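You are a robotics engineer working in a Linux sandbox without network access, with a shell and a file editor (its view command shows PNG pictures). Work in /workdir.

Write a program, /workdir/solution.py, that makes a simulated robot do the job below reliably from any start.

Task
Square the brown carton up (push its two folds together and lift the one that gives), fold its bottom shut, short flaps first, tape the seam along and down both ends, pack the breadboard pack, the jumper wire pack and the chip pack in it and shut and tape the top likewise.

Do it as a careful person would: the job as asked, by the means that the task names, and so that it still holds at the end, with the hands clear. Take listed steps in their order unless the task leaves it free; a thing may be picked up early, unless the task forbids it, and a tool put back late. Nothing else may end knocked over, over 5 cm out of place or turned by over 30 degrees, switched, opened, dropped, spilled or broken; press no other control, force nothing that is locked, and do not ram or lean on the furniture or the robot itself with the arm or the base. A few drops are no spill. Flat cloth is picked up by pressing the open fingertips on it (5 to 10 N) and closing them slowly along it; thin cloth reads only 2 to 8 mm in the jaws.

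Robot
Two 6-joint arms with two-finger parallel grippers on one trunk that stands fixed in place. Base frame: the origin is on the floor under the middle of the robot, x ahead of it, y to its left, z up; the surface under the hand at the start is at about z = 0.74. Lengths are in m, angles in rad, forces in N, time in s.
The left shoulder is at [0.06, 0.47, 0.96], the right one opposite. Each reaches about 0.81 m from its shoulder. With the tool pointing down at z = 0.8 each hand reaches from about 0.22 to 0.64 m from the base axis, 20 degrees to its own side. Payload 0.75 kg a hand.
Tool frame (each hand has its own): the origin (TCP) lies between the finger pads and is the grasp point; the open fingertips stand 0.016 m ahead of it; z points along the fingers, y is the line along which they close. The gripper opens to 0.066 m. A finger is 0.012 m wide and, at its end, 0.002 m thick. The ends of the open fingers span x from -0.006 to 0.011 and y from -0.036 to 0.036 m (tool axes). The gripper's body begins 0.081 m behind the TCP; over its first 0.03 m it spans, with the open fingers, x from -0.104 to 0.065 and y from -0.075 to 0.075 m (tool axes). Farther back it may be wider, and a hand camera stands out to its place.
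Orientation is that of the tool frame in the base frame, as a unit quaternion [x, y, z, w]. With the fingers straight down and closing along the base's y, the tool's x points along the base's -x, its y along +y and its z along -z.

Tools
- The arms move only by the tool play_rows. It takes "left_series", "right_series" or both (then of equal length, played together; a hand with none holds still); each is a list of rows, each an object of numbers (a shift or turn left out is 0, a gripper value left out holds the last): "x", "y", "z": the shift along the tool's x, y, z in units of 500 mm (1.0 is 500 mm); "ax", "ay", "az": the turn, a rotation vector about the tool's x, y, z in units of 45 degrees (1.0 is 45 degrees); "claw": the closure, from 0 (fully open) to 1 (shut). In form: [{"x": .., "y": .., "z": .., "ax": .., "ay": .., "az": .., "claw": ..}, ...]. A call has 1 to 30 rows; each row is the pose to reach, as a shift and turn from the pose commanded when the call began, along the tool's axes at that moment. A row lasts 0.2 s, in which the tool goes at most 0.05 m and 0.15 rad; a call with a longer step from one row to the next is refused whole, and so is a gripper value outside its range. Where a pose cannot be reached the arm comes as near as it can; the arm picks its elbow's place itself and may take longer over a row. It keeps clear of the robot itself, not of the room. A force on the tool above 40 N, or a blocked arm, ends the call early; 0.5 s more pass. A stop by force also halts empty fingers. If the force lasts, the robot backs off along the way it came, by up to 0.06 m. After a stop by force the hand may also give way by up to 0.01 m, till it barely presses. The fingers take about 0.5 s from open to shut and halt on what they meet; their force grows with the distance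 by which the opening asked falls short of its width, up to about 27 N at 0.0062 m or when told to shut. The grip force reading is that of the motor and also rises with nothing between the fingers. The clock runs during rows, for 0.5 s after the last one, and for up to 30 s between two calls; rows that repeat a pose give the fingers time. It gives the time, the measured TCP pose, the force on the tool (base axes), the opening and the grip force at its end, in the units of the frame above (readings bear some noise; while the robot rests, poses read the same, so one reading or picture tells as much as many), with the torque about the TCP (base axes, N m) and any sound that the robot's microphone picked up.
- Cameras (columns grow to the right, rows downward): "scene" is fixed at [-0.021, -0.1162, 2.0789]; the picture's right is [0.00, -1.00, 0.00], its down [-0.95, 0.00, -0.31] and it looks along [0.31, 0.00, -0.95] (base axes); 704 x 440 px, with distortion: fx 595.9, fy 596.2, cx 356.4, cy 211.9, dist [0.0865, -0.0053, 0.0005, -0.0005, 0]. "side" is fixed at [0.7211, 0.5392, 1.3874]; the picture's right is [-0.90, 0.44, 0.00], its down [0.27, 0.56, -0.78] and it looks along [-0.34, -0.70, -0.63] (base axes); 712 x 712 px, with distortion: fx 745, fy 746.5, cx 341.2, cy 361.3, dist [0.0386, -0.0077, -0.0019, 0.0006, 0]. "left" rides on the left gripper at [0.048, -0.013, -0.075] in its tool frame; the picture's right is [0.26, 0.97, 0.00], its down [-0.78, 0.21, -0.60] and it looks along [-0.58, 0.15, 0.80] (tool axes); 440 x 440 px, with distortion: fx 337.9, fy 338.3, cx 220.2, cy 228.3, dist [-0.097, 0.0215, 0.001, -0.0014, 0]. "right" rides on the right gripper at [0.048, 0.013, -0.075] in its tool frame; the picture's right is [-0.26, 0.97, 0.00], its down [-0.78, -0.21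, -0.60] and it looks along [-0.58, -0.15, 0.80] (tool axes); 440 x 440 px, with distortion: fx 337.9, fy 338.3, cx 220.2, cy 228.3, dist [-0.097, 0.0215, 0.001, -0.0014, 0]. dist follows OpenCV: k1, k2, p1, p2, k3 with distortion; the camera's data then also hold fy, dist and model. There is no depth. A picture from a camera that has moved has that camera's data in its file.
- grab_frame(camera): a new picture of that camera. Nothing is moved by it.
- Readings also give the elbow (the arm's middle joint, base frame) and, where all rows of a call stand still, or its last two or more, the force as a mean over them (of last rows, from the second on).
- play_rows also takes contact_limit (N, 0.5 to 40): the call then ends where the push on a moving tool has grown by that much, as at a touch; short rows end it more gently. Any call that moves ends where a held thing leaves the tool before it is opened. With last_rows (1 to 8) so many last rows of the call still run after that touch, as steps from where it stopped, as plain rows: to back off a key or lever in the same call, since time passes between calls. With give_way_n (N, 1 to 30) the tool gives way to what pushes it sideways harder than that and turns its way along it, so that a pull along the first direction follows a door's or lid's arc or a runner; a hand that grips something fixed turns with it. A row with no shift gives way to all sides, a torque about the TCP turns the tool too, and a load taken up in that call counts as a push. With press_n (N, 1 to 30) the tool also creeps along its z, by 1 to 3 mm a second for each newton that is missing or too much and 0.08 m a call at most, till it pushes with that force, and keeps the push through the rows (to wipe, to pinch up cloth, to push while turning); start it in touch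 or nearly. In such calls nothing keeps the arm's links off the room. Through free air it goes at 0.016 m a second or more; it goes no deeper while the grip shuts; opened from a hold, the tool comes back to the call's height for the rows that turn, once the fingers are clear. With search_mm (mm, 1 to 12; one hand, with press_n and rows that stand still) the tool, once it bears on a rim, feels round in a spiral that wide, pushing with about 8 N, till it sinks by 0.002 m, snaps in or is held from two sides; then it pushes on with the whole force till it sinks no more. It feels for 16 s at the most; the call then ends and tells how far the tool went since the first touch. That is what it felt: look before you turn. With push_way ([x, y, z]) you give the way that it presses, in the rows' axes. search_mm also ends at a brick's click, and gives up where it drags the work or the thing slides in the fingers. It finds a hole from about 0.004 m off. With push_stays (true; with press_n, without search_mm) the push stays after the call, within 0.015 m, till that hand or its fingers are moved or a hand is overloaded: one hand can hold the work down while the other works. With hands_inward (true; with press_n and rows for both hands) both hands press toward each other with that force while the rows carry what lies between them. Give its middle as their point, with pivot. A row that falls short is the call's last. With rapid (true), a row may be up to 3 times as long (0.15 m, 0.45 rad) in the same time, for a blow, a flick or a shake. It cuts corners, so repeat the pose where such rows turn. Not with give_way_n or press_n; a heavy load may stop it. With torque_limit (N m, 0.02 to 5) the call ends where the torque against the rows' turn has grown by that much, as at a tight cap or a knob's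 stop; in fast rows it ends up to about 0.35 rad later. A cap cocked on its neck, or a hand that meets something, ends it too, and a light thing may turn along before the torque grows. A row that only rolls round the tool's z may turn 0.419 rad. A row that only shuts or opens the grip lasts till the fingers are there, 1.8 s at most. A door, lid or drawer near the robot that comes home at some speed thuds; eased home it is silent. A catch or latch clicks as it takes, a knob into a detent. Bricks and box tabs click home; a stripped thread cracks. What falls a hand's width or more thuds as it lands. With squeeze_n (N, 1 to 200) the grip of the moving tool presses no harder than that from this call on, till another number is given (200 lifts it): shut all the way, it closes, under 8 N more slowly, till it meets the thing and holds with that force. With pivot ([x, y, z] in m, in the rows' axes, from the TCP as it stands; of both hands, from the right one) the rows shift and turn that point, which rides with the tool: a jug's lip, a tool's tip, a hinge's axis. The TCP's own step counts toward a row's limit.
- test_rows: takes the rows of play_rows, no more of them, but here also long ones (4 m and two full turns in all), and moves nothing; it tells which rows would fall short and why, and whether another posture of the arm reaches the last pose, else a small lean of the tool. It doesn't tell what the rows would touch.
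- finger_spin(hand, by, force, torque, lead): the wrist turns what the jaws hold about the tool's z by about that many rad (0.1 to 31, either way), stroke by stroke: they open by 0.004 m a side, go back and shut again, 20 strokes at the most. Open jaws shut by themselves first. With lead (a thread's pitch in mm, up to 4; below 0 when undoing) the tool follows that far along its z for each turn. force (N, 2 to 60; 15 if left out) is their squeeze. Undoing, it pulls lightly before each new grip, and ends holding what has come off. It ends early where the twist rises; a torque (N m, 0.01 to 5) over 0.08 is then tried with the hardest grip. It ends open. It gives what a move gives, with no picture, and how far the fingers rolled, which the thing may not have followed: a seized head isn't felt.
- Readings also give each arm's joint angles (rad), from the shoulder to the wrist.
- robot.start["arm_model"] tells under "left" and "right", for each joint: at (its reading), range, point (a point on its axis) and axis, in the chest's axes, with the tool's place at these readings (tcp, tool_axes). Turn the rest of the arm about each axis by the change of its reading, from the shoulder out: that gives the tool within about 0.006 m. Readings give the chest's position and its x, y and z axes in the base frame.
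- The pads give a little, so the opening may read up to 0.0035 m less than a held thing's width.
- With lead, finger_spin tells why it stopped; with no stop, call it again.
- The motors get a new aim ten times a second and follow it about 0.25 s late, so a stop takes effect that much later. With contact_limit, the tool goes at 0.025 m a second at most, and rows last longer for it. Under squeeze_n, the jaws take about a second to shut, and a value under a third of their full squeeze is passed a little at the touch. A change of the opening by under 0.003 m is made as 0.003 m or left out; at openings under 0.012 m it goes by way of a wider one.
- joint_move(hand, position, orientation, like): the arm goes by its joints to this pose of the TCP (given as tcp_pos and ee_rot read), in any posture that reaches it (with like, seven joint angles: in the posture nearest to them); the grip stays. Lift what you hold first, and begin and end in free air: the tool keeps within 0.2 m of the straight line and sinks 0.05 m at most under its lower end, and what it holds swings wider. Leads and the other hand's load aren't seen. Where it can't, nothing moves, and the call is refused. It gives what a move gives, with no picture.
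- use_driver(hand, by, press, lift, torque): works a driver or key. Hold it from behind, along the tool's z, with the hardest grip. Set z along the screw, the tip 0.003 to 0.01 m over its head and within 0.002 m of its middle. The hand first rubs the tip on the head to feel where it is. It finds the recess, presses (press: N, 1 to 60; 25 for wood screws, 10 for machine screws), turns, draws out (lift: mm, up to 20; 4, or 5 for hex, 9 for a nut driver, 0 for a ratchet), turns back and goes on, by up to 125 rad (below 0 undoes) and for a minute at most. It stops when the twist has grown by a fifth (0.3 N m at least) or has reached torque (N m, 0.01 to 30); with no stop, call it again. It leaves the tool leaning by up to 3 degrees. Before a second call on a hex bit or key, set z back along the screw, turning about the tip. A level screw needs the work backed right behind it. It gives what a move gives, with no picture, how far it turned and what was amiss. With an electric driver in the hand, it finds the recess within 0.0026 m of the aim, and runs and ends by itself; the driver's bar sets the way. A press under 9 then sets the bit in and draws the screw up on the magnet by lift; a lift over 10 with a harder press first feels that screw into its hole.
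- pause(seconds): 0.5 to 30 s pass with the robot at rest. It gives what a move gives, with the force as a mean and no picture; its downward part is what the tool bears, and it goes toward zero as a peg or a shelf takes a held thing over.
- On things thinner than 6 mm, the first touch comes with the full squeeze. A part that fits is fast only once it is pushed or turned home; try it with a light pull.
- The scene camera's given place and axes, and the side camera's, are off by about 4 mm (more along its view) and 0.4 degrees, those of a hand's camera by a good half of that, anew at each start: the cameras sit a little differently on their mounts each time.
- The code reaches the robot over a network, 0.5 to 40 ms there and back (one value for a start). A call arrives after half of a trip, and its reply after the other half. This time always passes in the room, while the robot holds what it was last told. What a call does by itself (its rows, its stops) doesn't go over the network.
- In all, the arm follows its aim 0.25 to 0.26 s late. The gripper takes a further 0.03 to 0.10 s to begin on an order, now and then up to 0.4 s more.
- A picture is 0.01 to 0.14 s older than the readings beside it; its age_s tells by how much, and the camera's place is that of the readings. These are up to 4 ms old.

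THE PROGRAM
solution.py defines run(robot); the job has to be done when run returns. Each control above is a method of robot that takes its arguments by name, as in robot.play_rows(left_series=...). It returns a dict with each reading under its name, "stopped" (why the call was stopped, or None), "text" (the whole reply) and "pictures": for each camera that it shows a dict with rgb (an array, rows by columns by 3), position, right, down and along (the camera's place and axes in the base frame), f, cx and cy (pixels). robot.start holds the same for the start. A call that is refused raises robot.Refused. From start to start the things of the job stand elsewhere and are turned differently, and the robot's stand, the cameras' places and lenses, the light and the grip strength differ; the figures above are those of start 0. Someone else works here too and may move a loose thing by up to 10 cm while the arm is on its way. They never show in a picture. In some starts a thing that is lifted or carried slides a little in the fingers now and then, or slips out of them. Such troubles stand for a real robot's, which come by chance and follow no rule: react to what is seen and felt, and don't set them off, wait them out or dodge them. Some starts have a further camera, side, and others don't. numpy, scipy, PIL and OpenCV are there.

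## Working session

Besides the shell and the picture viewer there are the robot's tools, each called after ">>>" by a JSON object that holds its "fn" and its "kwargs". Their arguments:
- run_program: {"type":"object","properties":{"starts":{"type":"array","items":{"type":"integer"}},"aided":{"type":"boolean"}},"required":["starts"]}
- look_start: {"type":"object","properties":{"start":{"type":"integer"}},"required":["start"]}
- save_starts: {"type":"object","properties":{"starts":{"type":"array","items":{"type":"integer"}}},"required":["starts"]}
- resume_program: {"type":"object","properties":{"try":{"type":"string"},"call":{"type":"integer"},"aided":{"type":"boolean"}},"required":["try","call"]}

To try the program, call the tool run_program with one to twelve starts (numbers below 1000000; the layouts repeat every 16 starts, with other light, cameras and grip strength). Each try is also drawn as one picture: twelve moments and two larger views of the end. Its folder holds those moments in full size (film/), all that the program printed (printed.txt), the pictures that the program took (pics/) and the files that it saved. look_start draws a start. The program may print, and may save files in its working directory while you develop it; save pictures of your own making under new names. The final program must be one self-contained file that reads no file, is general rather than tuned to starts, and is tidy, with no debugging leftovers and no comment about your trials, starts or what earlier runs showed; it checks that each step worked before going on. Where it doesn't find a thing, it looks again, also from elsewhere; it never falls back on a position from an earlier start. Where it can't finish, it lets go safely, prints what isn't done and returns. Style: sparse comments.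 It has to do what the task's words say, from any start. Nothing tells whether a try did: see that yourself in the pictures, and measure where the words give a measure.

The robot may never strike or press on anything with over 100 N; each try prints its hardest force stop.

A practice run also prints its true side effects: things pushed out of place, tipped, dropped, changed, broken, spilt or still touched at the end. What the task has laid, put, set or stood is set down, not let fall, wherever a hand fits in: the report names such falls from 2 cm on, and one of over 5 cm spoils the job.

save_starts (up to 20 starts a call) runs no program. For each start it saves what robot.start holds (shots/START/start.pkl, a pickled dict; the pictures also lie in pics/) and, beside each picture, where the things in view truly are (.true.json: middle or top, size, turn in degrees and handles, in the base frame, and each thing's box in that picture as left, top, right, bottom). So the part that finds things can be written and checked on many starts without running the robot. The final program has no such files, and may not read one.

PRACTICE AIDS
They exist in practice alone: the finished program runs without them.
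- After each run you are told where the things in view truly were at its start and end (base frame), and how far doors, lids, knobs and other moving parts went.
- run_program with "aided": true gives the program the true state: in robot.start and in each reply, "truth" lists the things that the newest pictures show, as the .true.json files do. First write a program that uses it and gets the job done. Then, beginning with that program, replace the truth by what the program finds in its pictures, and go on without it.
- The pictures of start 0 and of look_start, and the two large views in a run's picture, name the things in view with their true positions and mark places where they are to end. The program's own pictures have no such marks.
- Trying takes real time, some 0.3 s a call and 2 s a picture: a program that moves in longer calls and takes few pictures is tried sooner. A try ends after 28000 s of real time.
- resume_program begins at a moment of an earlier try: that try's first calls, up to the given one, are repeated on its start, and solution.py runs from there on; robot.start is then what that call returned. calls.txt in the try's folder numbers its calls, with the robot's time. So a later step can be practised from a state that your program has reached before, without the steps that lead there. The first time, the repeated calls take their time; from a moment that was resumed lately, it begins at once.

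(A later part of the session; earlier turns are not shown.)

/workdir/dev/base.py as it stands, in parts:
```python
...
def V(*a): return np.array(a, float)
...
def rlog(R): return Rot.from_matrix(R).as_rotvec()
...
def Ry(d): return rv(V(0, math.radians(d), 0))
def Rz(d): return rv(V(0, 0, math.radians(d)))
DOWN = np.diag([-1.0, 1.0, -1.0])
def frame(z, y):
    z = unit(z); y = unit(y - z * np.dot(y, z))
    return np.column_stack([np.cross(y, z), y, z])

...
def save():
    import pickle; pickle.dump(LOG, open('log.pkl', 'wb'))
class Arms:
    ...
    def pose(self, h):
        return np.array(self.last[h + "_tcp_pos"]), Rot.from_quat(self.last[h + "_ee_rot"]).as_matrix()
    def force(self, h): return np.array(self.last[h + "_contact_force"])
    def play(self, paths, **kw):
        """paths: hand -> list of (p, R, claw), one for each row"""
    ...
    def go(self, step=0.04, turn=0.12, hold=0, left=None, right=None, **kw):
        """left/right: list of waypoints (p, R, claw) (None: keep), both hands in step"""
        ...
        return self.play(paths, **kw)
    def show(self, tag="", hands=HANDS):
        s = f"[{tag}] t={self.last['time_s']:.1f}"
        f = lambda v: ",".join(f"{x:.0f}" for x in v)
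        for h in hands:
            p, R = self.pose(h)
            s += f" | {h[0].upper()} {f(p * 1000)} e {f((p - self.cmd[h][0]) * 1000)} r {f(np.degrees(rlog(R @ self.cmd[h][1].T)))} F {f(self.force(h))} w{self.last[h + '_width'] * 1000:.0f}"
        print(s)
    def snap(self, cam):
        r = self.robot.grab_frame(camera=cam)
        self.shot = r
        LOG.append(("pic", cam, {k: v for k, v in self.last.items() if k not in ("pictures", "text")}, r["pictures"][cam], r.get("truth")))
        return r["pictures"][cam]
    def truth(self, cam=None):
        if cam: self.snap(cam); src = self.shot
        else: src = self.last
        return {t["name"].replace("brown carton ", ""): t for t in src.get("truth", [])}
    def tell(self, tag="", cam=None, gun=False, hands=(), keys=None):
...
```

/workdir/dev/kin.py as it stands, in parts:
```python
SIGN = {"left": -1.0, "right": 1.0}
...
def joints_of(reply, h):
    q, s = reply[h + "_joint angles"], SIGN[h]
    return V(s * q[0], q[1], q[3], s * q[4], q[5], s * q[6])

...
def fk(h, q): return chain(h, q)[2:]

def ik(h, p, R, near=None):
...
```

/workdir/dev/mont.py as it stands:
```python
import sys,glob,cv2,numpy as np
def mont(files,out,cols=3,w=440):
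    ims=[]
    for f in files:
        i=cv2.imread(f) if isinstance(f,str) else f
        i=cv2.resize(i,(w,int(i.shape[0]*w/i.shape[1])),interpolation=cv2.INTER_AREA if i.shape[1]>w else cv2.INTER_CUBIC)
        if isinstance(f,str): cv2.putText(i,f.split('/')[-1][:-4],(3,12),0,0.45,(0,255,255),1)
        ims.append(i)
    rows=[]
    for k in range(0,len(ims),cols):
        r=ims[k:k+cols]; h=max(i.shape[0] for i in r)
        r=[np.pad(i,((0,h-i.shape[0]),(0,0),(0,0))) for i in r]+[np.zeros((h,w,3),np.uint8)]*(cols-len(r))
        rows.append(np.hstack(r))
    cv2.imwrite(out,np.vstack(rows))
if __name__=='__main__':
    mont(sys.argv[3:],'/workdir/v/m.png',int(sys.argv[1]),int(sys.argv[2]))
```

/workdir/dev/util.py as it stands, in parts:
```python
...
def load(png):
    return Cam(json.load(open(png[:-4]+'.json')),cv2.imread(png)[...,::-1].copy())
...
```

View /workdir/start0/pics/000_side.png

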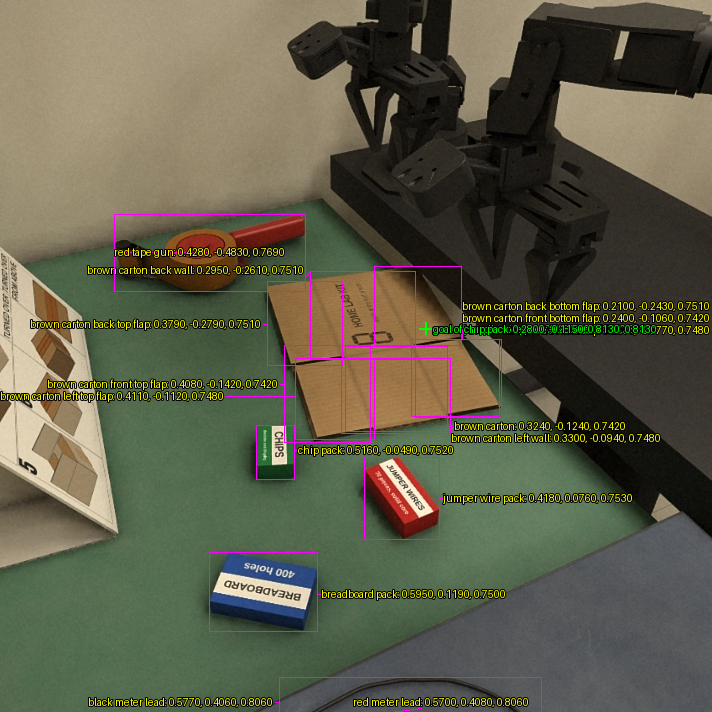

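```bash
cd /workdir; cat dev/e2.py; cat runs/008_start1/printed.txt | head -50; ls runs/008_start1; cat shots/1/pics/000_scene.true.json | python3 -c "
import json,sys
for t in json.load(sys.stdin): print(json.dumps(t)[:500])"
```

```text
def run(robot):
    A = Arms(robot)
    A.go(left=(V(0.3,0.2,1.0),DOWN), right=(V(0.3,-0.4,1.0),DOWN))
    for tl,tr_,hl,hr in ((24,44,0,0),(24,44,0,0.003),(24,30,0,0.003),(30,44,0,0.0),(50,50,0,0),(15,25,0,0.002)):
        t=A.truth('scene')['brown carton']
        W = Rz(t['yaw']+90); O = V(*t['centre'][:2],0.74)
        P = lambda x,y,z: O+W@V(x,y,z)
        def RLt(d): t=math.radians(d); return W@frame(V(0,-math.sin(t),-math.cos(t)), V(1,0,0))
        def RRt(d): t=math.radians(d); return W@frame(V(0,math.sin(t),-math.cos(t)), V(-1,0,0))
        def T(tip,R): return (tip-0.012*R[:,2],R)
        RL, RR = RLt(tl), RRt(tr_)
        A.go(left=T(P(0,0.125,0.08),RL), right=T(P(0,-0.265,0.08),RR))
        A.go(left=T(P(0,0.125,0.025),RL), right=T(P(0,-0.265,0.025),RR))
        z={}; zc=0.025; hist=[]
        A.go(left=T(P(0,0.125,-0.006),RL), right=T(P(0,-0.265,-0.006),RR),step=0.004,hold=1); A.show('table')
        zl=A.pose('left')[0][2]-A.cmd['left'][0][2]-0.006+hl-0.002; zr=A.pose('right')[0][2]-A.cmd['right'][0][2]-0.006+hr-0.002
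        A.go(left=T(P(0,0.100,zl),RL), right=T(P(0,-0.236,zr),RR),step=0.004); A.tell(f'push {tl} {tr_}',hands=HANDS)
        A.go(right=T(P(0,-0.230,zr+0.035),RR),left=T(P(0,0.097,zl+0.004),RL),step=0.005)
        for k in range(1,8):
            if not A.go(right=T(P(0,-0.230+0.006*k,zr+0.035),RR),left=T(P(0,0.097-0.002*k,zl+0.004+0.0015*k),RL),step=0.003): break
            tr=A.truth(); print(tr['left wall']['now'],int(A.force('right')[1]),end='; ')
            if tr['left wall']['now']>6: break
        A.tell('end',hands=HANDS)
        if tr['left wall']['now']>6:
            A.snap('side'); break
        A.go(right=T(P(0,-0.235,zr+0.003),RR),left=T(P(0,0.1,zl+0.003),RL),step=0.01)
        A.go(left=[T(P(0,0.125,0.02),RL),T(P(0,0.125,0.1),RL)], right=[T(P(0,-0.265,0.02),RR),T(P(0,-0.265,0.1),RR)])
[low] t=5.2 | L 377,-27,783 e -0,4,3 r 0,-0,-0 F -2,2,1 w66 | R 496,-407,785 e 4,1,4 r 0,-0,0 F 0,1,0 w66
[down] t=6.9 | L 378,-32,762 e 1,-1,12 r -1,-0,-0 F -6,10,15 w66 | R 496,-406,757 e 3,2,8 r 1,-1,0 F -3,-2,8 w66
[push] t=8.8 | L 388,-46,761 e 6,1,12 r -1,-0,1 F -3,7,10 w66 | R 496,-406,757 e 11,-21,8 r 0,-2,-2 F 3,-9,13 w66
<> bbf=0 btf=0 bw=178 fbf=0 ftf=0 lbf=0 ltf=0 lw=2 | [0.416, -0.156, 0.742] yaw -73.0 tilt 0
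[5] t=10.0 | L 388,-48,762 e 6,-1,13 r -1,-1,-0 F -4,10,12 w66 | R 488,-396,763 e 4,-15,1 r -0,-1,-0 F 1,-8,0 w66
<5> bbf=0 btf=0 bw=178 fbf=0 ftf=-0 lbf=0 ltf=0 lw=2 | [0.416, -0.157, 0.743] yaw -73.0 tilt 1
[10] t=11.1 | L 389,-49,762 e 7,-2,13 r -1,-1,-0 F -6,15,18 w66 | R 488,-398,775 e 4,-17,2 r -0,-1,-0 F 0,-8,1 w66
<10> bbf=0 btf=0 bw=178 fbf=0 ftf=-0 lbf=0 ltf=0 lw=2 | [0.416, -0.157, 0.747] yaw -73.0 tilt 3
[20] t=12.3 | L 389,-50,763 e 7,-3,14 r -1,-1,-0 F -7,16,19 w66 | R 487,-397,795 e 4,-20,1 r -0,-1,-1 F 1,-10,2 w66
<20> bbf=0 btf=0 bw=178 fbf=0 ftf=-0 lbf=0 ltf=0 lw=2 | [0.415, -0.158, 0.754] yaw -73.0 tilt 7
[35] t=13.9 | L 390,-50,765 e 9,-4,17 r -1,-1,0 F -6,14,16 w66 | R 486,-393,820 e 8,-30,-3 r -0,-1,-2 F 2,-12,2 w66
<35> bbf=0 btf=0 bw=178 fbf=0 ftf=-0 lbf=0 ltf=0 lw=2 | [0.415, -0.156, 0.762] yaw -73.0 tilt 12
[50] t=15.4 | L 392,-49,766 e 11,-4,18 r -2,-1,1 F -4,11,14 w66 | R 486,-388,841 e 16,-52,-3 r -0,-2,-5 F 8,-19,4 w66
<50> bbf=0 btf=0 bw=178 fbf=0 ftf=-0 lbf=0 ltf=0 lw=2 | [0.415, -0.154, 0.767] yaw -73.0 tilt 15
[70] t=17.1 | L 394,-47,766 e 13,-2,19 r -2,-1,1 F -6,16,18 w66 | R 473,-326,873 e 13,-25,8 r 1,-0,-3 F 0,-11,15 w66
<70> bbf=-0 btf=-0 bw=115 fbf=0 ftf=0 lbf=0 ltf=0 lw=65 | [0.418, -0.157, 0.742] yaw -72.0 tilt 0
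[90] t=18.9 | L 388,-51,766 e 6,-6,19 r -2,-0,1 F -1,3,12 w66 | R 448,-259,871 e 2,0,-2 r 0,-0,0 F 1,0,0 w66
<90> bbf=-0 btf=-0 bw=143 fbf=0 ftf=0 lbf=0 ltf=0 lw=37 rbf=-0 rtf=-0 rw=37 | [0.415, -0.148, 0.79] yaw -73.0 tilt 29
[105] t=20.4 | L 388,-51,766 e 6,-6,19 r -2,-0,1 F -1,2,10 w66 | R 439,-231,866 e 1,-2,-2 r 0,0,0 F 2,-1,0 w66
<105> bbf=-0 btf=-0 bw=146 fbf=0 ftf=0 lbf=0 ltf=0 lw=34 rbf=-0 rtf=-0 rw=34 | [0.413, -0.141, 0.802] yaw -72.0 tilt 38
[120] t=22.0 | L 388,-51,766 e 7,-6,19 r -2,-0,1 F -7,10,17 w66 | R 447,-233,862 e 19,-33,6 r -0,-0,-3 F -1,-22,14 w66
<120> bbf=-0 btf=-0 bw=146 fbf=0 ftf=0 lbf=0 ltf=0 lw=34 rbf=-0 rtf=-0 rw=34 | [0.418, -0.141, 0.8] yaw -71.0 tilt 36
<over> bbf=-0 btf=-0 bw=146 fbf=0 ftf=0 lbf=0 ltf=0 lw=34 rbf=-0 rtf=-0 rw=34 | [0.418, -0.141, 0.8] yaw -71.0 tilt 36
<released> bbf=-0 btf=-0 bw=148 fbf=0 ftf=0 lbf=0 ltf=0 lw=32 rbf=-0 rtf=-0 rw=32 | [0.417, -0.154, 0.775] yaw -74.0 tilt 20
<released> bbf=-0 btf=-0 bw=148 fbf=0 ftf=0 lbf=0 ltf=0 lw=32 rbf=-0 rtf=-0 rw=32 | [0.417, -0.154, 0.775] yaw -74.0 tilt 19
<10s> bbf=0 btf=0 bw=148 fbf=0 ftf=0 lbf=0 ltf=0 lw=32 rbf=-0 rtf=-0 rw=32 | [0.417, -0.154, 0.775] yaw -74.0 tilt 19
calls.txt
film
film.png
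pics
printed.txt
solution.py
"time_s"
"things"
```

```bash
cd /workdir; ls v runs/00[2-7]*/pics | grep -v json | tr '\n' ' '; python3 -c "
import json
d=json.load(open('shots/1/pics/000_scene.true.json'))
for t in d['things']:
    if 'gun' in t['name'] or t['name'] in('brown carton','brown carton left wall','brown carton front top flap','chip pack'): print(json.dumps(t)[:700])"
```

```text
runs/002_start4/pics: 000_left.png 000_right.png 000_scene.png 000_side.png 002_right.png 004_right.png 007_right.png 009_right.png 012_right.png 015_right.png 017_scene.png 018_side.png  runs/003_start4/pics: 000_left.png 000_right.png 000_scene.png 000_side.png 002_side.png 009_side.png 016_side.png  runs/004_start4/pics: 000_left.png 000_right.png 000_scene.png 000_side.png 006_side.png 010_side.png 016_side.png 020_side.png 022_side.png 027_side.png  runs/005_start12/pics: 000_left.png 000_right.png 000_scene.png 000_side.png 004_side.png 006_side.png 009_side.png 011_side.png 014_side.png 017_right.png 019_right.png 021_right.png 023_right.png 026_right.png 028_right.png 031_scene.png 032_side.png  runs/006_start12/pics: 000_left.png 000_right.png 000_scene.png 000_side.png 004_side.png 006_side.png 009_side.png 012_right.png  runs/007_start12/pics: 000_left.png 000_right.png 000_scene.png 000_side.png 004_side.png 006_side.png 009_side.png 012_right.png 015_right.png 017_right.png 020_right.png 022_right.png 025_right.png 027_right.png 029_scene.png 030_side.png  v: a.png g.png m.png m0.png m1.png {"name": "brown carton", "centre": [0.415, -0.155, 0.742], "size": [0.2, 0.101, 0.004], "yaw": -73.0, "tilt": 0, "foot_top_z": [0.74, 0.743]}
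{"name": "chip pack", "centre": [0.602, 0.031, 0.752], "size": [0.064, 0.042, 0.024], "yaw": -34.0, "tilt": 0, "foot_top_z": [0.74, 0.764], "box": [177, 280, 224, 330]}
{"name": "brown carton left wall", "centre": [0.406, -0.126, 0.748], "moves": "turns", "axis": [-0.96, -0.3, 0.0], "pivot": [0.427, -0.193, 0.749], "now": 2.0, "shut_open": [90.0, 0.0], "box": [319, 217, 382, 300]}
{"name": "brown carton front top flap", "centre": [0.498, -0.129, 0.742], "handles": [[0.524, -0.121, 0.742]], "moves": "turns", "axis": [0.3, -0.96, 0.0], "pivot": [0.464, -0.14, 0.742], "now": 0.0, "shut_open": [90.0, 0.0], "box": [274, 214, 324, 296]}
{"name": "red tape gun", "centre": [0.521, -0.517, 0.769], "size": [0.307, 0.125, 0.058], "yaw": 12.0, "tilt": 0, "foot_top_z": [0.74, 0.798], "handles": [[0.433, -0.553, 0.769]], "box": [289, 3, 394, 68]}
```

```bash
cd /workdir; python3 dev/mont.py 3 440 runs/002_start4/pics/0{02,04,07,09,12,15}_right.png
```

```text
(no output)
```

View /workdir/v/m.png

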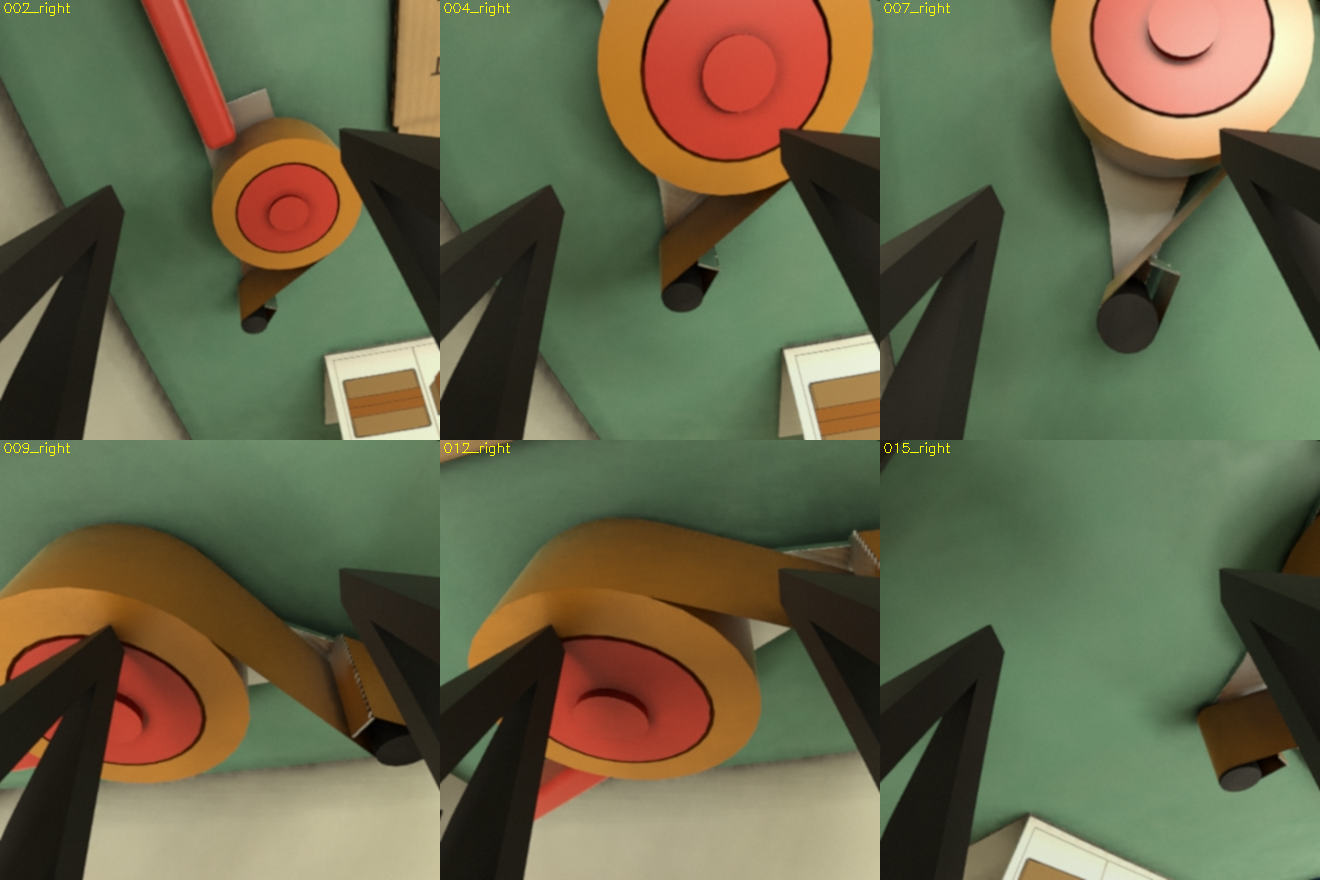

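View /workdir/v/g.png

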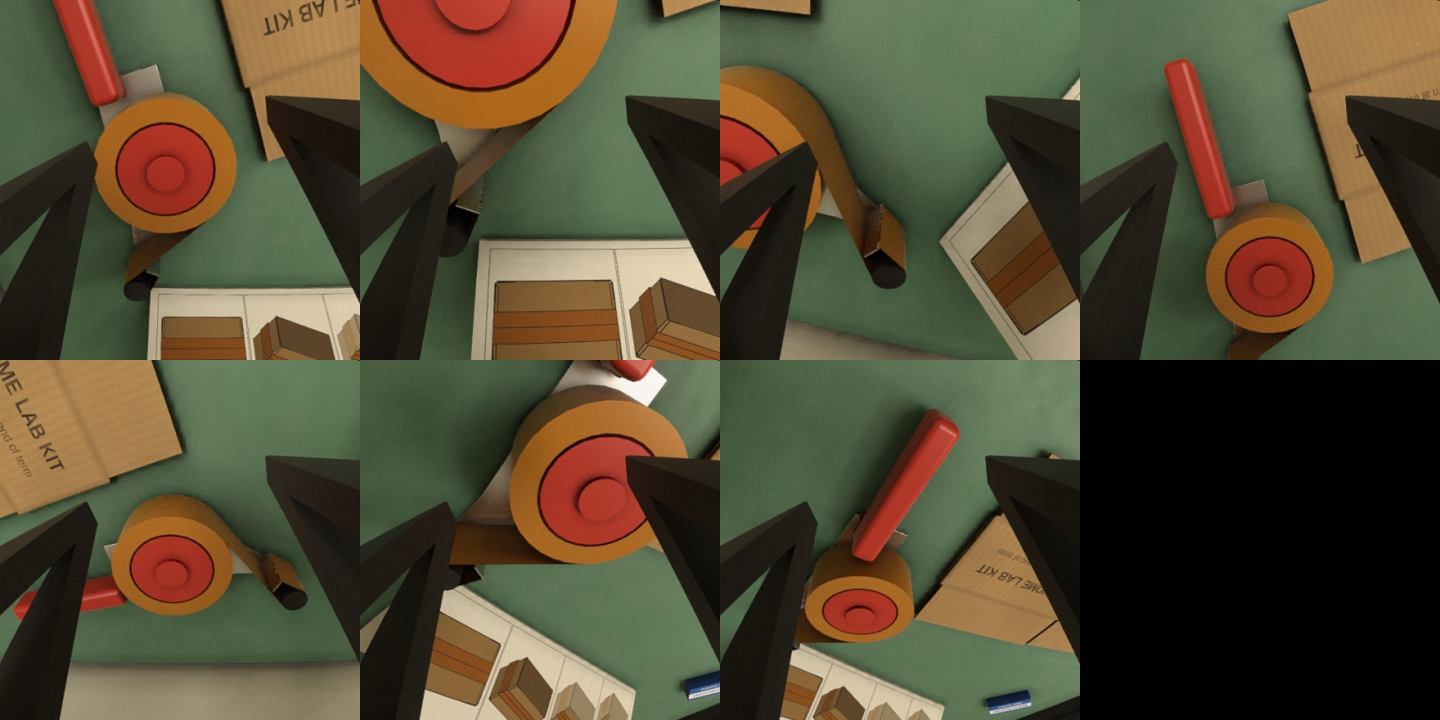

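```bash
cd /workdir; cat > /tmp/a.py <<'E'
import sys; sys.path.insert(0,'dev')
from util import *
def gunR(az,lean):
    # tool z (horizontal) at azimuth az; lean>0: handle toward travel
    z=-V(math.cos(math.radians(az)),math.sin(math.radians(az)),0); x=V(0,0,-1)
    return np.column_stack([x,np.cross(z,x),z])@Rz(lean)
for flip in (0,1):
  for tilt in (0,30):
    TG=Ry(-tilt)@DOWN@(Rz(180) if flip else np.eye(3))
    print('flip',flip,'tilt',tilt,'z in gun',TG[:,2],'grasp',ik('right',V(0.38,-0.5,0.765),Rz(10)@TG))
    for az in (0,45,90):
      for lean in (-40,0,40):
        G=gunR(az,lean); p=V(0.36,-0.15,0.85)+G@(V(-0.055,-0.018,0)-V(0.141,-0.05,0))
        print('  ',az,lean,p,ik('right',p,G@TG))
E
python3 /tmp/a.py
```

```text
flip 0 tilt 0 z in gun [ 0.  0. -1.] grasp [-0.0935  0.3618  2.2208  0.      0.559  -0.268 ]
   0 -40 [ 0.36   -0.3005  0.9796] [ 1.0378  0.0642  2.6743 -2.068   1.3701  0.3461]
   0 0 [ 0.36  -0.182  1.046] [ 1.2366  0.0937  2.239  -1.806   1.3312 -0.7805]
   0 40 [ 0.36   -0.0485  1.0207] [ 1.3378  0.4792  1.7261 -1.7105  1.3838 -1.6213]
   45 -40 [ 0.4664 -0.2564  0.9796] [0.2659 0.2223 2.3958 2.5579 1.1219 0.9773]
   45 0 [ 0.3826 -0.1726  1.046 ] [ 0.7106 -0.0889  2.4738  3.0389  0.8168  0.0704]
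   45 40 [ 0.2882 -0.0782  1.0207] [ 1.2369  0.062   2.4088 -2.5872  0.9772 -1.0315]
   90 -40 [ 0.5105 -0.15    0.9796] [0.2603 0.6477 1.5812 1.7323 1.3657 1.5942]
   90 0 [ 0.392 -0.15   1.046] [0.3468 0.2197 2.053  1.8001 1.3082 0.8384]
   90 40 [ 0.2585 -0.15    1.0207] [ 0.5437 -0.0239  2.5255  2.0222  1.2567 -0.1308]
flip 0 tilt 30 z in gun [ 0.5    0.    -0.866] grasp [-0.2106  0.3076  2.5692  2.4361  0.294  -2.7954]
   0 -40 [ 0.36   -0.3005  0.9796] [ 0.6927 -0.376   2.6987 -2.372   0.4549  0.187 ]
   0 0 [ 0.36  -0.182  1.046] [ 1.1561 -0.0708  2.044  -1.1834  1.0276 -1.3902]
   0 40 [ 0.36   -0.0485  1.0207] [ 1.3155  0.5746  1.2726 -1.1661  1.555  -2.0472]
   45 -40 [ 0.4664 -0.2564  0.9796] [0.1377 0.1432 2.1229 1.6018 0.8934 1.7502]
   45 0 [ 0.3826 -0.1726  1.046 ] [ 0.7182 -0.2276  2.2092  0.4743  0.1278  2.637 ]
   45 40 [ 0.2882 -0.0782  1.0207] [ 1.3814  0.0247  2.113  -1.5242  0.8525 -1.9183]
   90 -40 [ 0.5105 -0.15    0.9796] [0.2778 0.7438 1.1106 1.1723 1.5323 2.0491]
   90 0 [ 0.392 -0.15   1.046] [0.4163 0.0783 1.8622 1.1656 1.0389 1.426 ]
   90 40 [ 0.2585 -0.15    1.0207] [ 0.83   -0.3688  2.5185  1.973   0.387   0.2164]
flip 1 tilt 0 z in gun [ 0.  0. -1.] grasp [-0.0935  0.3618  2.2208  0.      0.559   2.8736]
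   0 -40 [ 0.36   -0.3005  0.9796] [ 1.0378  0.0642  2.6743 -2.068   1.3701 -2.7954]
   0 0 [ 0.36  -0.182  1.046] [ 1.2366  0.0937  2.239  -1.806   1.3312  2.3611]
   0 40 [ 0.36   -0.0485  1.0207] [ 1.3378  0.4792  1.7261 -1.7105  1.3838  1.5203]
   45 -40 [ 0.4664 -0.2564  0.9796] [ 0.2659  0.2223  2.3958  2.5579  1.1219 -2.1643]
   45 0 [ 0.3826 -0.1726  1.046 ] [ 0.7106 -0.0889  2.4738  3.0389  0.8168 -3.0712]
   45 40 [ 0.2882 -0.0782  1.0207] [ 1.2369  0.062   2.4088 -2.5872  0.9772  2.1101]
   90 -40 [ 0.5105 -0.15    0.9796] [ 0.2603  0.6477  1.5812  1.7323  1.3657 -1.5474]
   90 0 [ 0.392 -0.15   1.046] [ 0.3468  0.2197  2.053   1.8001  1.3082 -2.3031]
   90 40 [ 0.2585 -0.15    1.0207] [ 0.5437 -0.0239  2.5255  2.0222  1.2567  3.0108]
flip 1 tilt 30 z in gun [ 0.5    0.    -0.866] grasp [-0.2106  0.3076  2.5692  2.4361  0.294   0.3462]
   0 -40 [ 0.36   -0.3005  0.9796] [ 0.6927 -0.376   2.6987 -2.372   0.4549 -2.9546]
   0 0 [ 0.36  -0.182  1.046] [ 1.1561 -0.0708  2.044  -1.1834  1.0276  1.7514]
   0 40 [ 0.36   -0.0485  1.0207] [ 1.3155  0.5746  1.2726 -1.1661  1.555   1.0943]
   45 -40 [ 0.4664 -0.2564  0.9796] [ 0.1377  0.1432  2.1229  1.6018  0.8934 -1.3914]
   45 0 [ 0.3826 -0.1726  1.046 ] [ 0.7182 -0.2276  2.2092  0.4743  0.1278 -0.5046]
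   45 40 [ 0.2882 -0.0782  1.0207] [ 1.3814  0.0247  2.113  -1.5242  0.8525  1.2233]
   90 -40 [ 0.5105 -0.15    0.9796] [ 0.2778  0.7438  1.1106  1.1723  1.5323 -1.0925]
   90 0 [ 0.392 -0.15   1.046] [ 0.4163  0.0783  1.8622  1.1656  1.0389 -1.7156]
   90 40 [ 0.2585 -0.15    1.0207] [ 0.83   -0.3688  2.5185  1.973   0.387  -2.9251]
```

```bash
cd /workdir; python3 - <<'E'
s=open('dev/base.py').read()
s=s.replace('''    def show(self, tag''','''    def sync(self, h, p, R):
        q = ik(h, p, R, joints_of(self.last, h)); s = SIGN[h]
        self.last = self.robot.joint_move(hand=h, position=list(map(float, p)), orientation=list(map(float, Rot.from_matrix(R).as_quat())),
                                          like=[float(x) for x in (s * q[0], q[1], 0, q[2], s * q[3], q[4], s * q[5])])
        self.cmd[h] = (p.copy(), R.copy())
    def swing(self, **goal):
        """hand=(p, R[, claw]): by the joints"""
        paths = {}; qs = {}; n = 1
        for h, g in goal.items():
            q0 = ik(h, *self.cmd[h], joints_of(self.last, h)); q1 = ik(h, g[0], g[1], q0); qs[h] = (q0, q1)
            P = [fk(h, q0 + (q1 - q0) * t) for t in np.linspace(0, 1, 21)]
            n = max(n, math.ceil(20 * max(max(np.linalg.norm(a[0] - b[0]) / 0.04, np.linalg.norm(rlog(a[1].T @ b[1])) / 0.12) for a, b in zip(P, P[1:]))))
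        for h, (q0, q1) in qs.items():
            paths[h] = [(*fk(h, q0 + (q1 - q0) * k / n), (tuple(goal[h]) + (None,))[2]) for k in range(1, n + 1)]
        return self.play(paths)
    def show(self, tag''')
open('dev/base.py','w').write(s)
E
cat > dev/g1.py <<'E'
def gunR(az,lean):
    z=-V(math.cos(math.radians(az)),math.sin(math.radians(az)),0); x=V(0,0,-1)
    return np.column_stack([x,np.cross(z,x),z])@Rz(lean)
ROLLER=V(0.141,-0.05,0); GRASP=V(-0.055,-0.018,-0.004)
def run(robot):
    A = Arms(robot)
    A.sync('left',V(0.3,0.2,1.0),DOWN); A.sync('right',V(0.3,-0.3,1.0),DOWN)
    T=A.truth('scene'); g=T['red tape gun']; c=V(*T['brown carton']['centre']); print(g,c)
    G=Rz(g['yaw']); p=V(*g['centre'])+G@GRASP; R=G@DOWN
    def gun(tag,cam=None):
        t=A.truth(cam)['red tape gun']; P,Q=A.pose('right')
        print(tag,'gun in tool',(Q.T@(V(*t['centre'])-P)*1000).round(),(Q.T@(V(*t['handles'][0])-P)*1000).round(),t['centre'],t.get('yaw'),t.get('tilt'),end=' '); A.show('',('right',))
    A.go(right=[(p+V(0,0,0.08),R,0),(p+V(0,0,0.005),R,0)],hold=1); gun('at'); A.snap('right')
    A.go(right=(None,None,1),hold=5); gun('shut'); print(A.last['right_grip_force'])
    A.go(right=(p+V(0,0,0.15),R),step=0.02,hold=2); gun('lift','side')
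    def at(r,lean,az=90):
        G=gunR(az,lean); return (r+G@(GRASP-ROLLER),G@DOWN)
    r0=V(c[0]+0.04,c[1]-0.03,0.82)
    A.go(right=(V(0.36,-0.35,1.05),R))
    A.swing(right=at(r0,0)); gun('down','side')
    A.go(left=(V(r0[0],r0[1]+0.2,0.84),frame(V(0,-1,-1.0),V(1,0,0))@Ry(0)))
    A.snap('left')
    for z in (0.78,0.77,0.76,0.75,0.74):
        A.go(right=at(V(r0[0],r0[1],z),0),step=0.005,hold=1); gun(f'z{z}')
    A.snap('left')
    for d in (0.03,0.06,0.09):
        A.go(right=at(V(r0[0]-d,r0[1],0.745),0),step=0.01,hold=1); gun(f'd{d}'); A.tell(); A.snap('left')
    A.snap('side')
    for z in (0.77,0.8):
        A.go(right=at(V(r0[0]-d,r0[1],z),0),step=0.01,hold=1); gun(f'z{z}'); A.snap('left'); A.tell('','side')
    save()
E
./mk dev/base.py dev/kin.py dev/g1.py
```

```text
(no output)
```

>>> {"fn": "run_program", "kwargs": {"starts": [4], "aided": true}}

```text
start 4: the program ran to its end; ended at 35 s after 32 calls; force stops 0; side effects: kit gun is still touched; picture: runs/013_start4/film.png
truly, at the start (base frame, m): brown carton middle [0.365, -0.11, 0.742], turned -90.0 degrees; breadboard pack middle [0.568, 0.031, 0.75], turned -20.0 degrees; brown carton inside top [0.32, -0.11, 0.813], turned -90.0 degrees; jumper wire pack middle [0.395, 0.143, 0.753], turned -43.0 degrees; chip pack middle [0.402, 0.057, 0.752], turned -173.0 degrees; brown carton back wall middle [0.365, -0.25, 0.751], turned to 178.0 degrees (shut 90.0, open 0.0); brown carton back top flap middle [0.451, -0.25, 0.751], turned to 0.0 degrees (shut 90.0, open 0.0); brown carton back bottom flap middle [0.279, -0.25, 0.751], turned to 0.0 degrees (shut 90.0, open 0.0); brown carton front top flap middle [0.451, -0.11, 0.742], turned to 0.0 degrees (shut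 90.0, open 0.0); brown carton left wall middle [0.365, -0.08, 0.748], turned to 2.0 degrees (shut 90.0, open 0.0); brown carton left top flap middle [0.447, -0.08, 0.748], turned to 0.0 degrees (shut 90.0, open 0.0); brown carton front bottom flap middle [0.279, -0.11, 0.742], turned to 0.0 degrees (shut 90.0, open 0.0); brown carton left bottom flap middle [0.283, -0.08, 0.748], turned to 0.0 degrees (shut 90.0, open 0.0); red tape gun middle [0.414, -0.461, 0.769], turned 10.0 degrees; red meter lead middle [0.57, 0.408, 0.806]; black meter lead middle [0.577, 0.406, 0.806]
truly, at the end (base frame, m): brown carton middle [0.365, -0.11, 0.742], turned -90.0 degrees; breadboard pack middle [0.568, 0.031, 0.75], turned -20.0 degrees; brown carton inside top [0.32, -0.11, 0.813], turned -90.0 degrees; jumper wire pack middle [0.395, 0.143, 0.753], turned -43.0 degrees; chip pack middle [0.402, 0.057, 0.752], turned -173.0 degrees; red tape gun middle [0.372, -0.096, 0.937], turned 89.0 degrees; brown carton left top flap middle [0.447, -0.08, 0.748], turned to 0.0 degrees (shut 90.0, open 0.0); brown carton left wall middle [0.365, -0.08, 0.748], turned to 2.0 degrees (shut 90.0, open 0.0); brown carton front top flap middle [0.451, -0.11, 0.742], turned to 0.0 degrees (shut 90.0, open 0.0); brown carton left bottom flap middle [0.283, -0.08, 0.748], turned to 0.0 degrees (shut 90.0, open 0.0); brown carton front bottom flap middle [0.279, -0.11, 0.742], turned to 0.0 degrees (shut 90.0, open 0.0); brown carton back wall middle [0.365, -0.25, 0.751], turned to 178.0 degrees (shut 90.0, open 0.0); brown carton back bottom flap middle [0.279, -0.25, 0.751], turned to 0.0 degrees (shut 90.0, open 0.0); brown carton back top flap middle [0.451, -0.25, 0.751], turned to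 0.0 degrees (shut 90.0, open 0.0); red meter lead middle [0.57, 0.408, 0.806]; black meter lead middle [0.577, 0.406, 0.806]
truly, parts that move: brown carton back wall turns from 90 (shut) to 0 (open) degrees: 178 at the start, 178 to 178 on the way, 178 at the end; brown carton back top flap turns from 90 (shut) to 0 (open) degrees: 0 at the start, 0 to 0 on the way, 0 at the end; brown carton back bottom flap turns from 90 (shut) to 0 (open) degrees: 0 at the start, 0 to 0 on the way, 0 at the end; brown carton front top flap turns from 90 (shut) to 0 (open) degrees: 0 at the start, 0 to 0 on the way, 0 at the end; brown carton left wall turns from 90 (shut) to 0 (open) degrees: 2 at the start, 2 to 2 on the way, 2 at the end; brown carton left top flap turns from 90 (shut) to 0 (open) degrees: 0 at the start, 0 to 0 on the way, 0 at the end; brown carton front bottom flap turns from 90 (shut) to 0 (open) degrees: 0 at the start, 0 to 0 on the way, 0 at the end; brown carton left bottom flap turns from 90 (shut) to 0 (open) degrees: 0 at the start, 0 to 0 on the way, 0 at the end
{'name': 'red tape gun', 'centre': [0.414, -0.461, 0.769], 'size': [0.307, 0.125, 0.058], 'yaw': 10.0, 'tilt': 0, 'foot_top_z': [0.74, 0.798], 'handles': [[0.325, -0.494, 0.769]]} [ 0.365 -0.11   0.742]
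at gun in tool [-56.  17.   1.] [37. -1.  2.] [0.414, -0.461, 0.769] 10.0 0 [] t=5.0 | R 362,-487,771 e -1,1,1 r -0,0,-0 F 1,-1,1 w66
shut gun in tool [-57.  18.   0.] [36.  1.  0.] [0.414, -0.46, 0.769] 10.0 0 [] t=7.1 | R 361,-487,769 e -2,1,-1 r -0,0,-0 F 0,1,7 w22
32.8
lift gun in tool [-53.  22.  31.] [ 26.  -1. -14.] [0.402, -0.456, 0.869] 14.0 32 [] t=9.6 | R 355,-487,902 e -8,1,-13 r 0,3,-0 F -0,-0,-5 w22
down gun in tool [-38.  27.  42.] [ 27.   6. -24.] [0.46, -0.094, 0.967] 88.0 133 [] t=15.7 | R 434,-136,1006 e -3,0,-10 r -1,1,1 F 1,0,-4 w22
z0.78 gun in tool [-38.  28.  42.] [ 27.   6. -24.] [0.461, -0.095, 0.926] 88.0 133 [] t=21.8 | R 434,-136,965 e -3,-0,-11 r -1,2,0 F -1,-0,-3 w22
z0.77 gun in tool [-37.  28.  42.] [ 28.   7. -23.] [0.461, -0.095, 0.916] 88.0 133 [] t=23.1 | R 434,-136,955 e -3,-0,-11 r -1,1,0 F 0,-0,-4 w22
z0.76 gun in tool [-38.  28.  42.] [ 27.   7. -23.] [0.461, -0.095, 0.906] 88.0 133 [] t=24.4 | R 434,-136,945 e -3,-0,-11 r -1,1,0 F -0,-0,-3 w22
z0.75 gun in tool [-37.  28.  42.] [ 28.   6. -23.] [0.461, -0.095, 0.896] 88.0 133 [] t=25.7 | R 434,-137,935 e -3,-1,-11 r -1,1,0 F -0,0,-3 w22
z0.74 gun in tool [-37.  29.  43.] [ 28.   7. -24.] [0.46, -0.095, 0.886] 88.0 133 [] t=27.1 | R 433,-137,925 e -4,-1,-11 r -1,2,1 F -1,-1,-2 w22
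d0.03 gun in tool [-37.  29.  42.] [ 28.   7. -24.] [0.431, -0.096, 0.879] 89.0 133 [] t=28.6 | R 404,-137,919 e -3,-1,-22 r -2,3,0 F 2,1,-7 w22
<> lw=2 | 365,-110,742 y-90 t0 
d0.06 gun in tool [-38.  30.  42.] [ 28.   8. -23.] [0.403, -0.096, 0.88] 89.0 133 [] t=30.1 | R 375,-137,920 e -2,-1,-21 r -2,3,0 F 2,1,-7 w22
<> lw=2 | 365,-110,742 y-90 t0 
d0.09 gun in tool [-37.  30.  43.] [ 28.   8. -23.] [0.374, -0.096, 0.883] 88.0 133 [] t=31.6 | R 346,-138,923 e -2,-2,-18 r -2,3,0 F 2,1,-7 w22
<> lw=2 | 365,-110,742 y-90 t0 
z0.77 gun in tool [-37.  30.  43.] [ 28.   8. -24.] [0.374, -0.095, 0.908] 88.0 133 [] t=33.0 | R 346,-137,948 e -1,-1,-18 r -1,2,0 F 2,1,-6 w22
<> lw=2 | 365,-110,742 y-90 t0 
z0.8 gun in tool [-37.  29.  43.] [ 27.   7. -23.] [0.372, -0.096, 0.937] 89.0 133 [] t=34.6 | R 345,-138,977 e -2,-2,-19 r -2,3,0 F 1,-0,-6 w22
<> lw=2 | 365,-110,742 y-90 t0
```

```bash
cd /workdir; ls runs/013*/pics | tr '\n' ' '; ./mm 4 400 '*_side' '*_right' '01*_left'
```

```text
000_left.json 000_left.png 000_right.json 000_right.png 000_scene.json 000_scene.png 000_side.json 000_side.png 003_scene.json 003_scene.png 005_right.json 005_right.png 009_side.json 009_side.png 013_side.json 013_side.png 015_left.json 015_left.png 023_left.json 023_left.png 025_left.json 025_left.png 027_left.json 027_left.png 029_left.json 029_left.png 030_side.json 030_side.png 033_left.json 033_left.png 034_side.json 034_side.png 036_left.json 036_left.png 037_side.json 037_side.png 
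```

View /workdir/v/m.png

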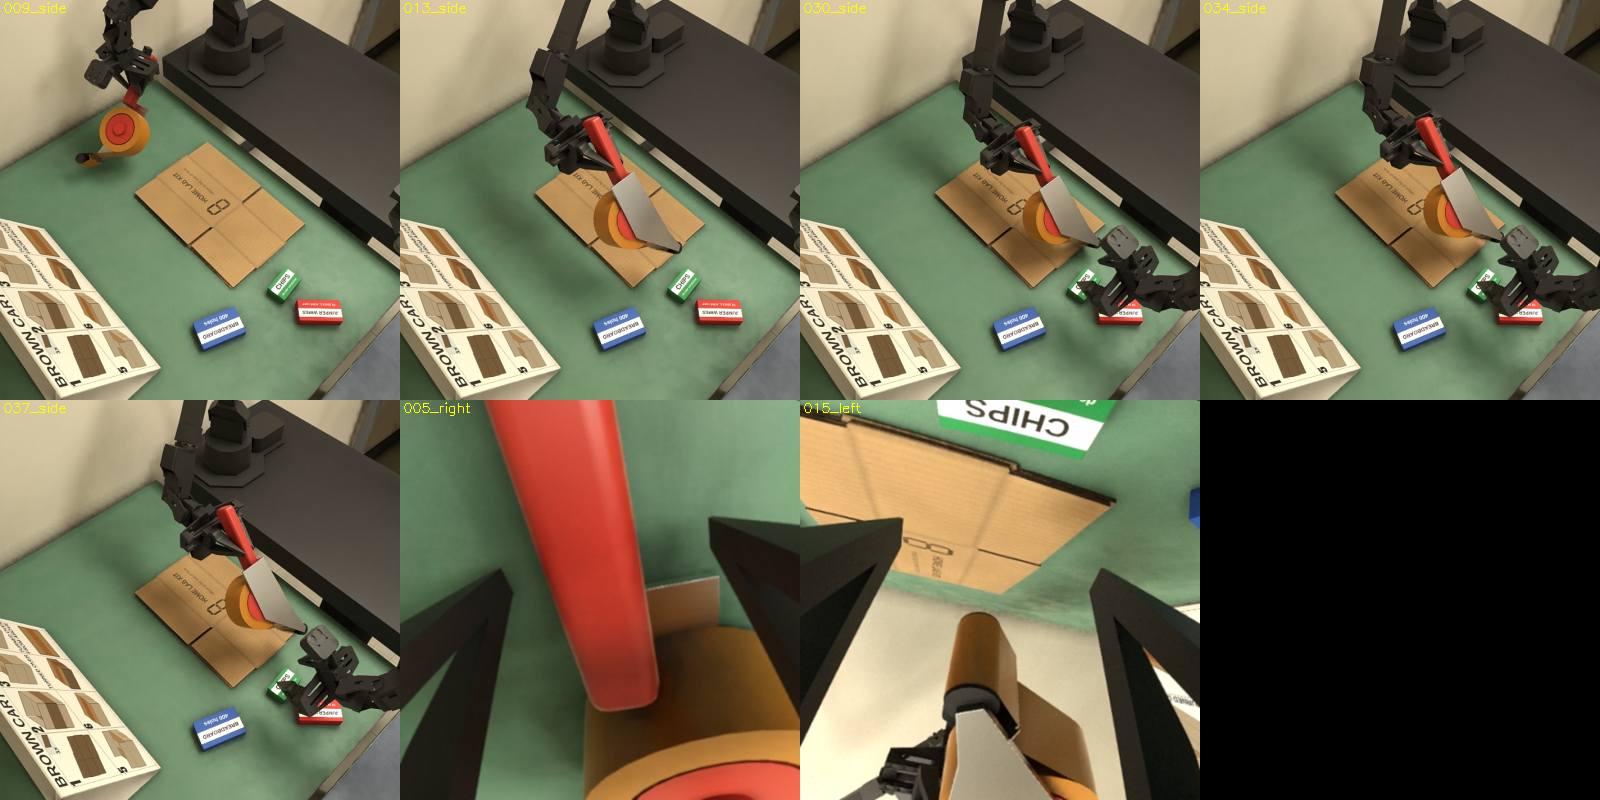

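```bash
cd /workdir; cat > dev/g1.py <<'E'
def gunR(az,lean):
    z=-V(math.cos(math.radians(az)),math.sin(math.radians(az)),0); x=V(0,0,-1)
    return np.column_stack([x,np.cross(z,x),z])@Rz(lean)
ROLLER=V(0.141,-0.05,0); GRASP=V(-0.055,-0.018,-0.004); TG=Ry(-44)@DOWN
def run(robot):
    A = Arms(robot)
    A.sync('left',V(0.3,0.2,1.0),DOWN); A.sync('right',V(0.3,-0.3,1.0),DOWN)
    T=A.truth('scene'); g=T['red tape gun']; c=V(*T['brown carton']['centre'])
    G=Rz(g['yaw']); p=V(*g['centre'])+G@GRASP; R=G@DOWN
    def gun(tag,cam=None):
        T=A.truth(cam); t=T['red tape gun']; P,Q=A.pose('right')
        ro=V(*t['centre'])+Q@TG.T@ROLLER
        print(tag,(Q.T@(V(*t['centre'])-P)*1000).round(),(Q.T@(V(*t['handles'][0])-P)*1000).round(),'ro',(ro*1000).round(),t.get('tilt'),'c',T.get('brown carton',{}).get('centre'),'e',((P-A.cmd['right'][0])*1000).round(),'F',A.force('right').round(), A.last.get('sound',''))
    A.go(right=[(p+V(0,0,0.08),R,0),(p+V(0,0,-0.004),R,0)],hold=1)
    A.go(right=(None,None,1),hold=5); gun('shut')
    A.go(right=(p+V(0,0,0.22),R),step=0.02,hold=2); gun('lift')
    def at(r,lean,az=90):
        G=gunR(az,lean); return (r+G@(GRASP-ROLLER),G@TG)
    r0=V(c[0]+0.04,c[1]-0.04,0.82)
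    A.swing(right=at(r0,0)); gun('down')
    RL=frame(V(-0.5,-1,-0.5),V(-1,0,0))
    A.go(left=(V(0.35,0.15,0.95),DOWN))
    for z in (0.79,0.78,0.77,0.76,0.75,0.74):
        A.go(right=at(V(r0[0],r0[1],z),0),step=0.005,hold=1); gun(f'z{z}')
    print(A.last['text'][-400:])
    A.snap('side')
    for d in (0.02,0.05,0.08):
        A.go(right=at(V(r0[0]-d,r0[1],0.75),0),step=0.01,hold=1); gun(f'd{d}','side')
    for z in (0.78,0.80,0.83):
        A.go(right=at(V(r0[0]-d,r0[1],z),0),step=0.01,hold=1); gun(f'z{z}','side')
    for l in (-20,-40,-60):
        A.go(right=at(V(r0[0]-d,r0[1],z),l),step=0.01,hold=1); gun(f'l{l}','side')
    save()
E
./mk dev/base.py dev/kin.py dev/g1.py
```

```text
(no output)
```

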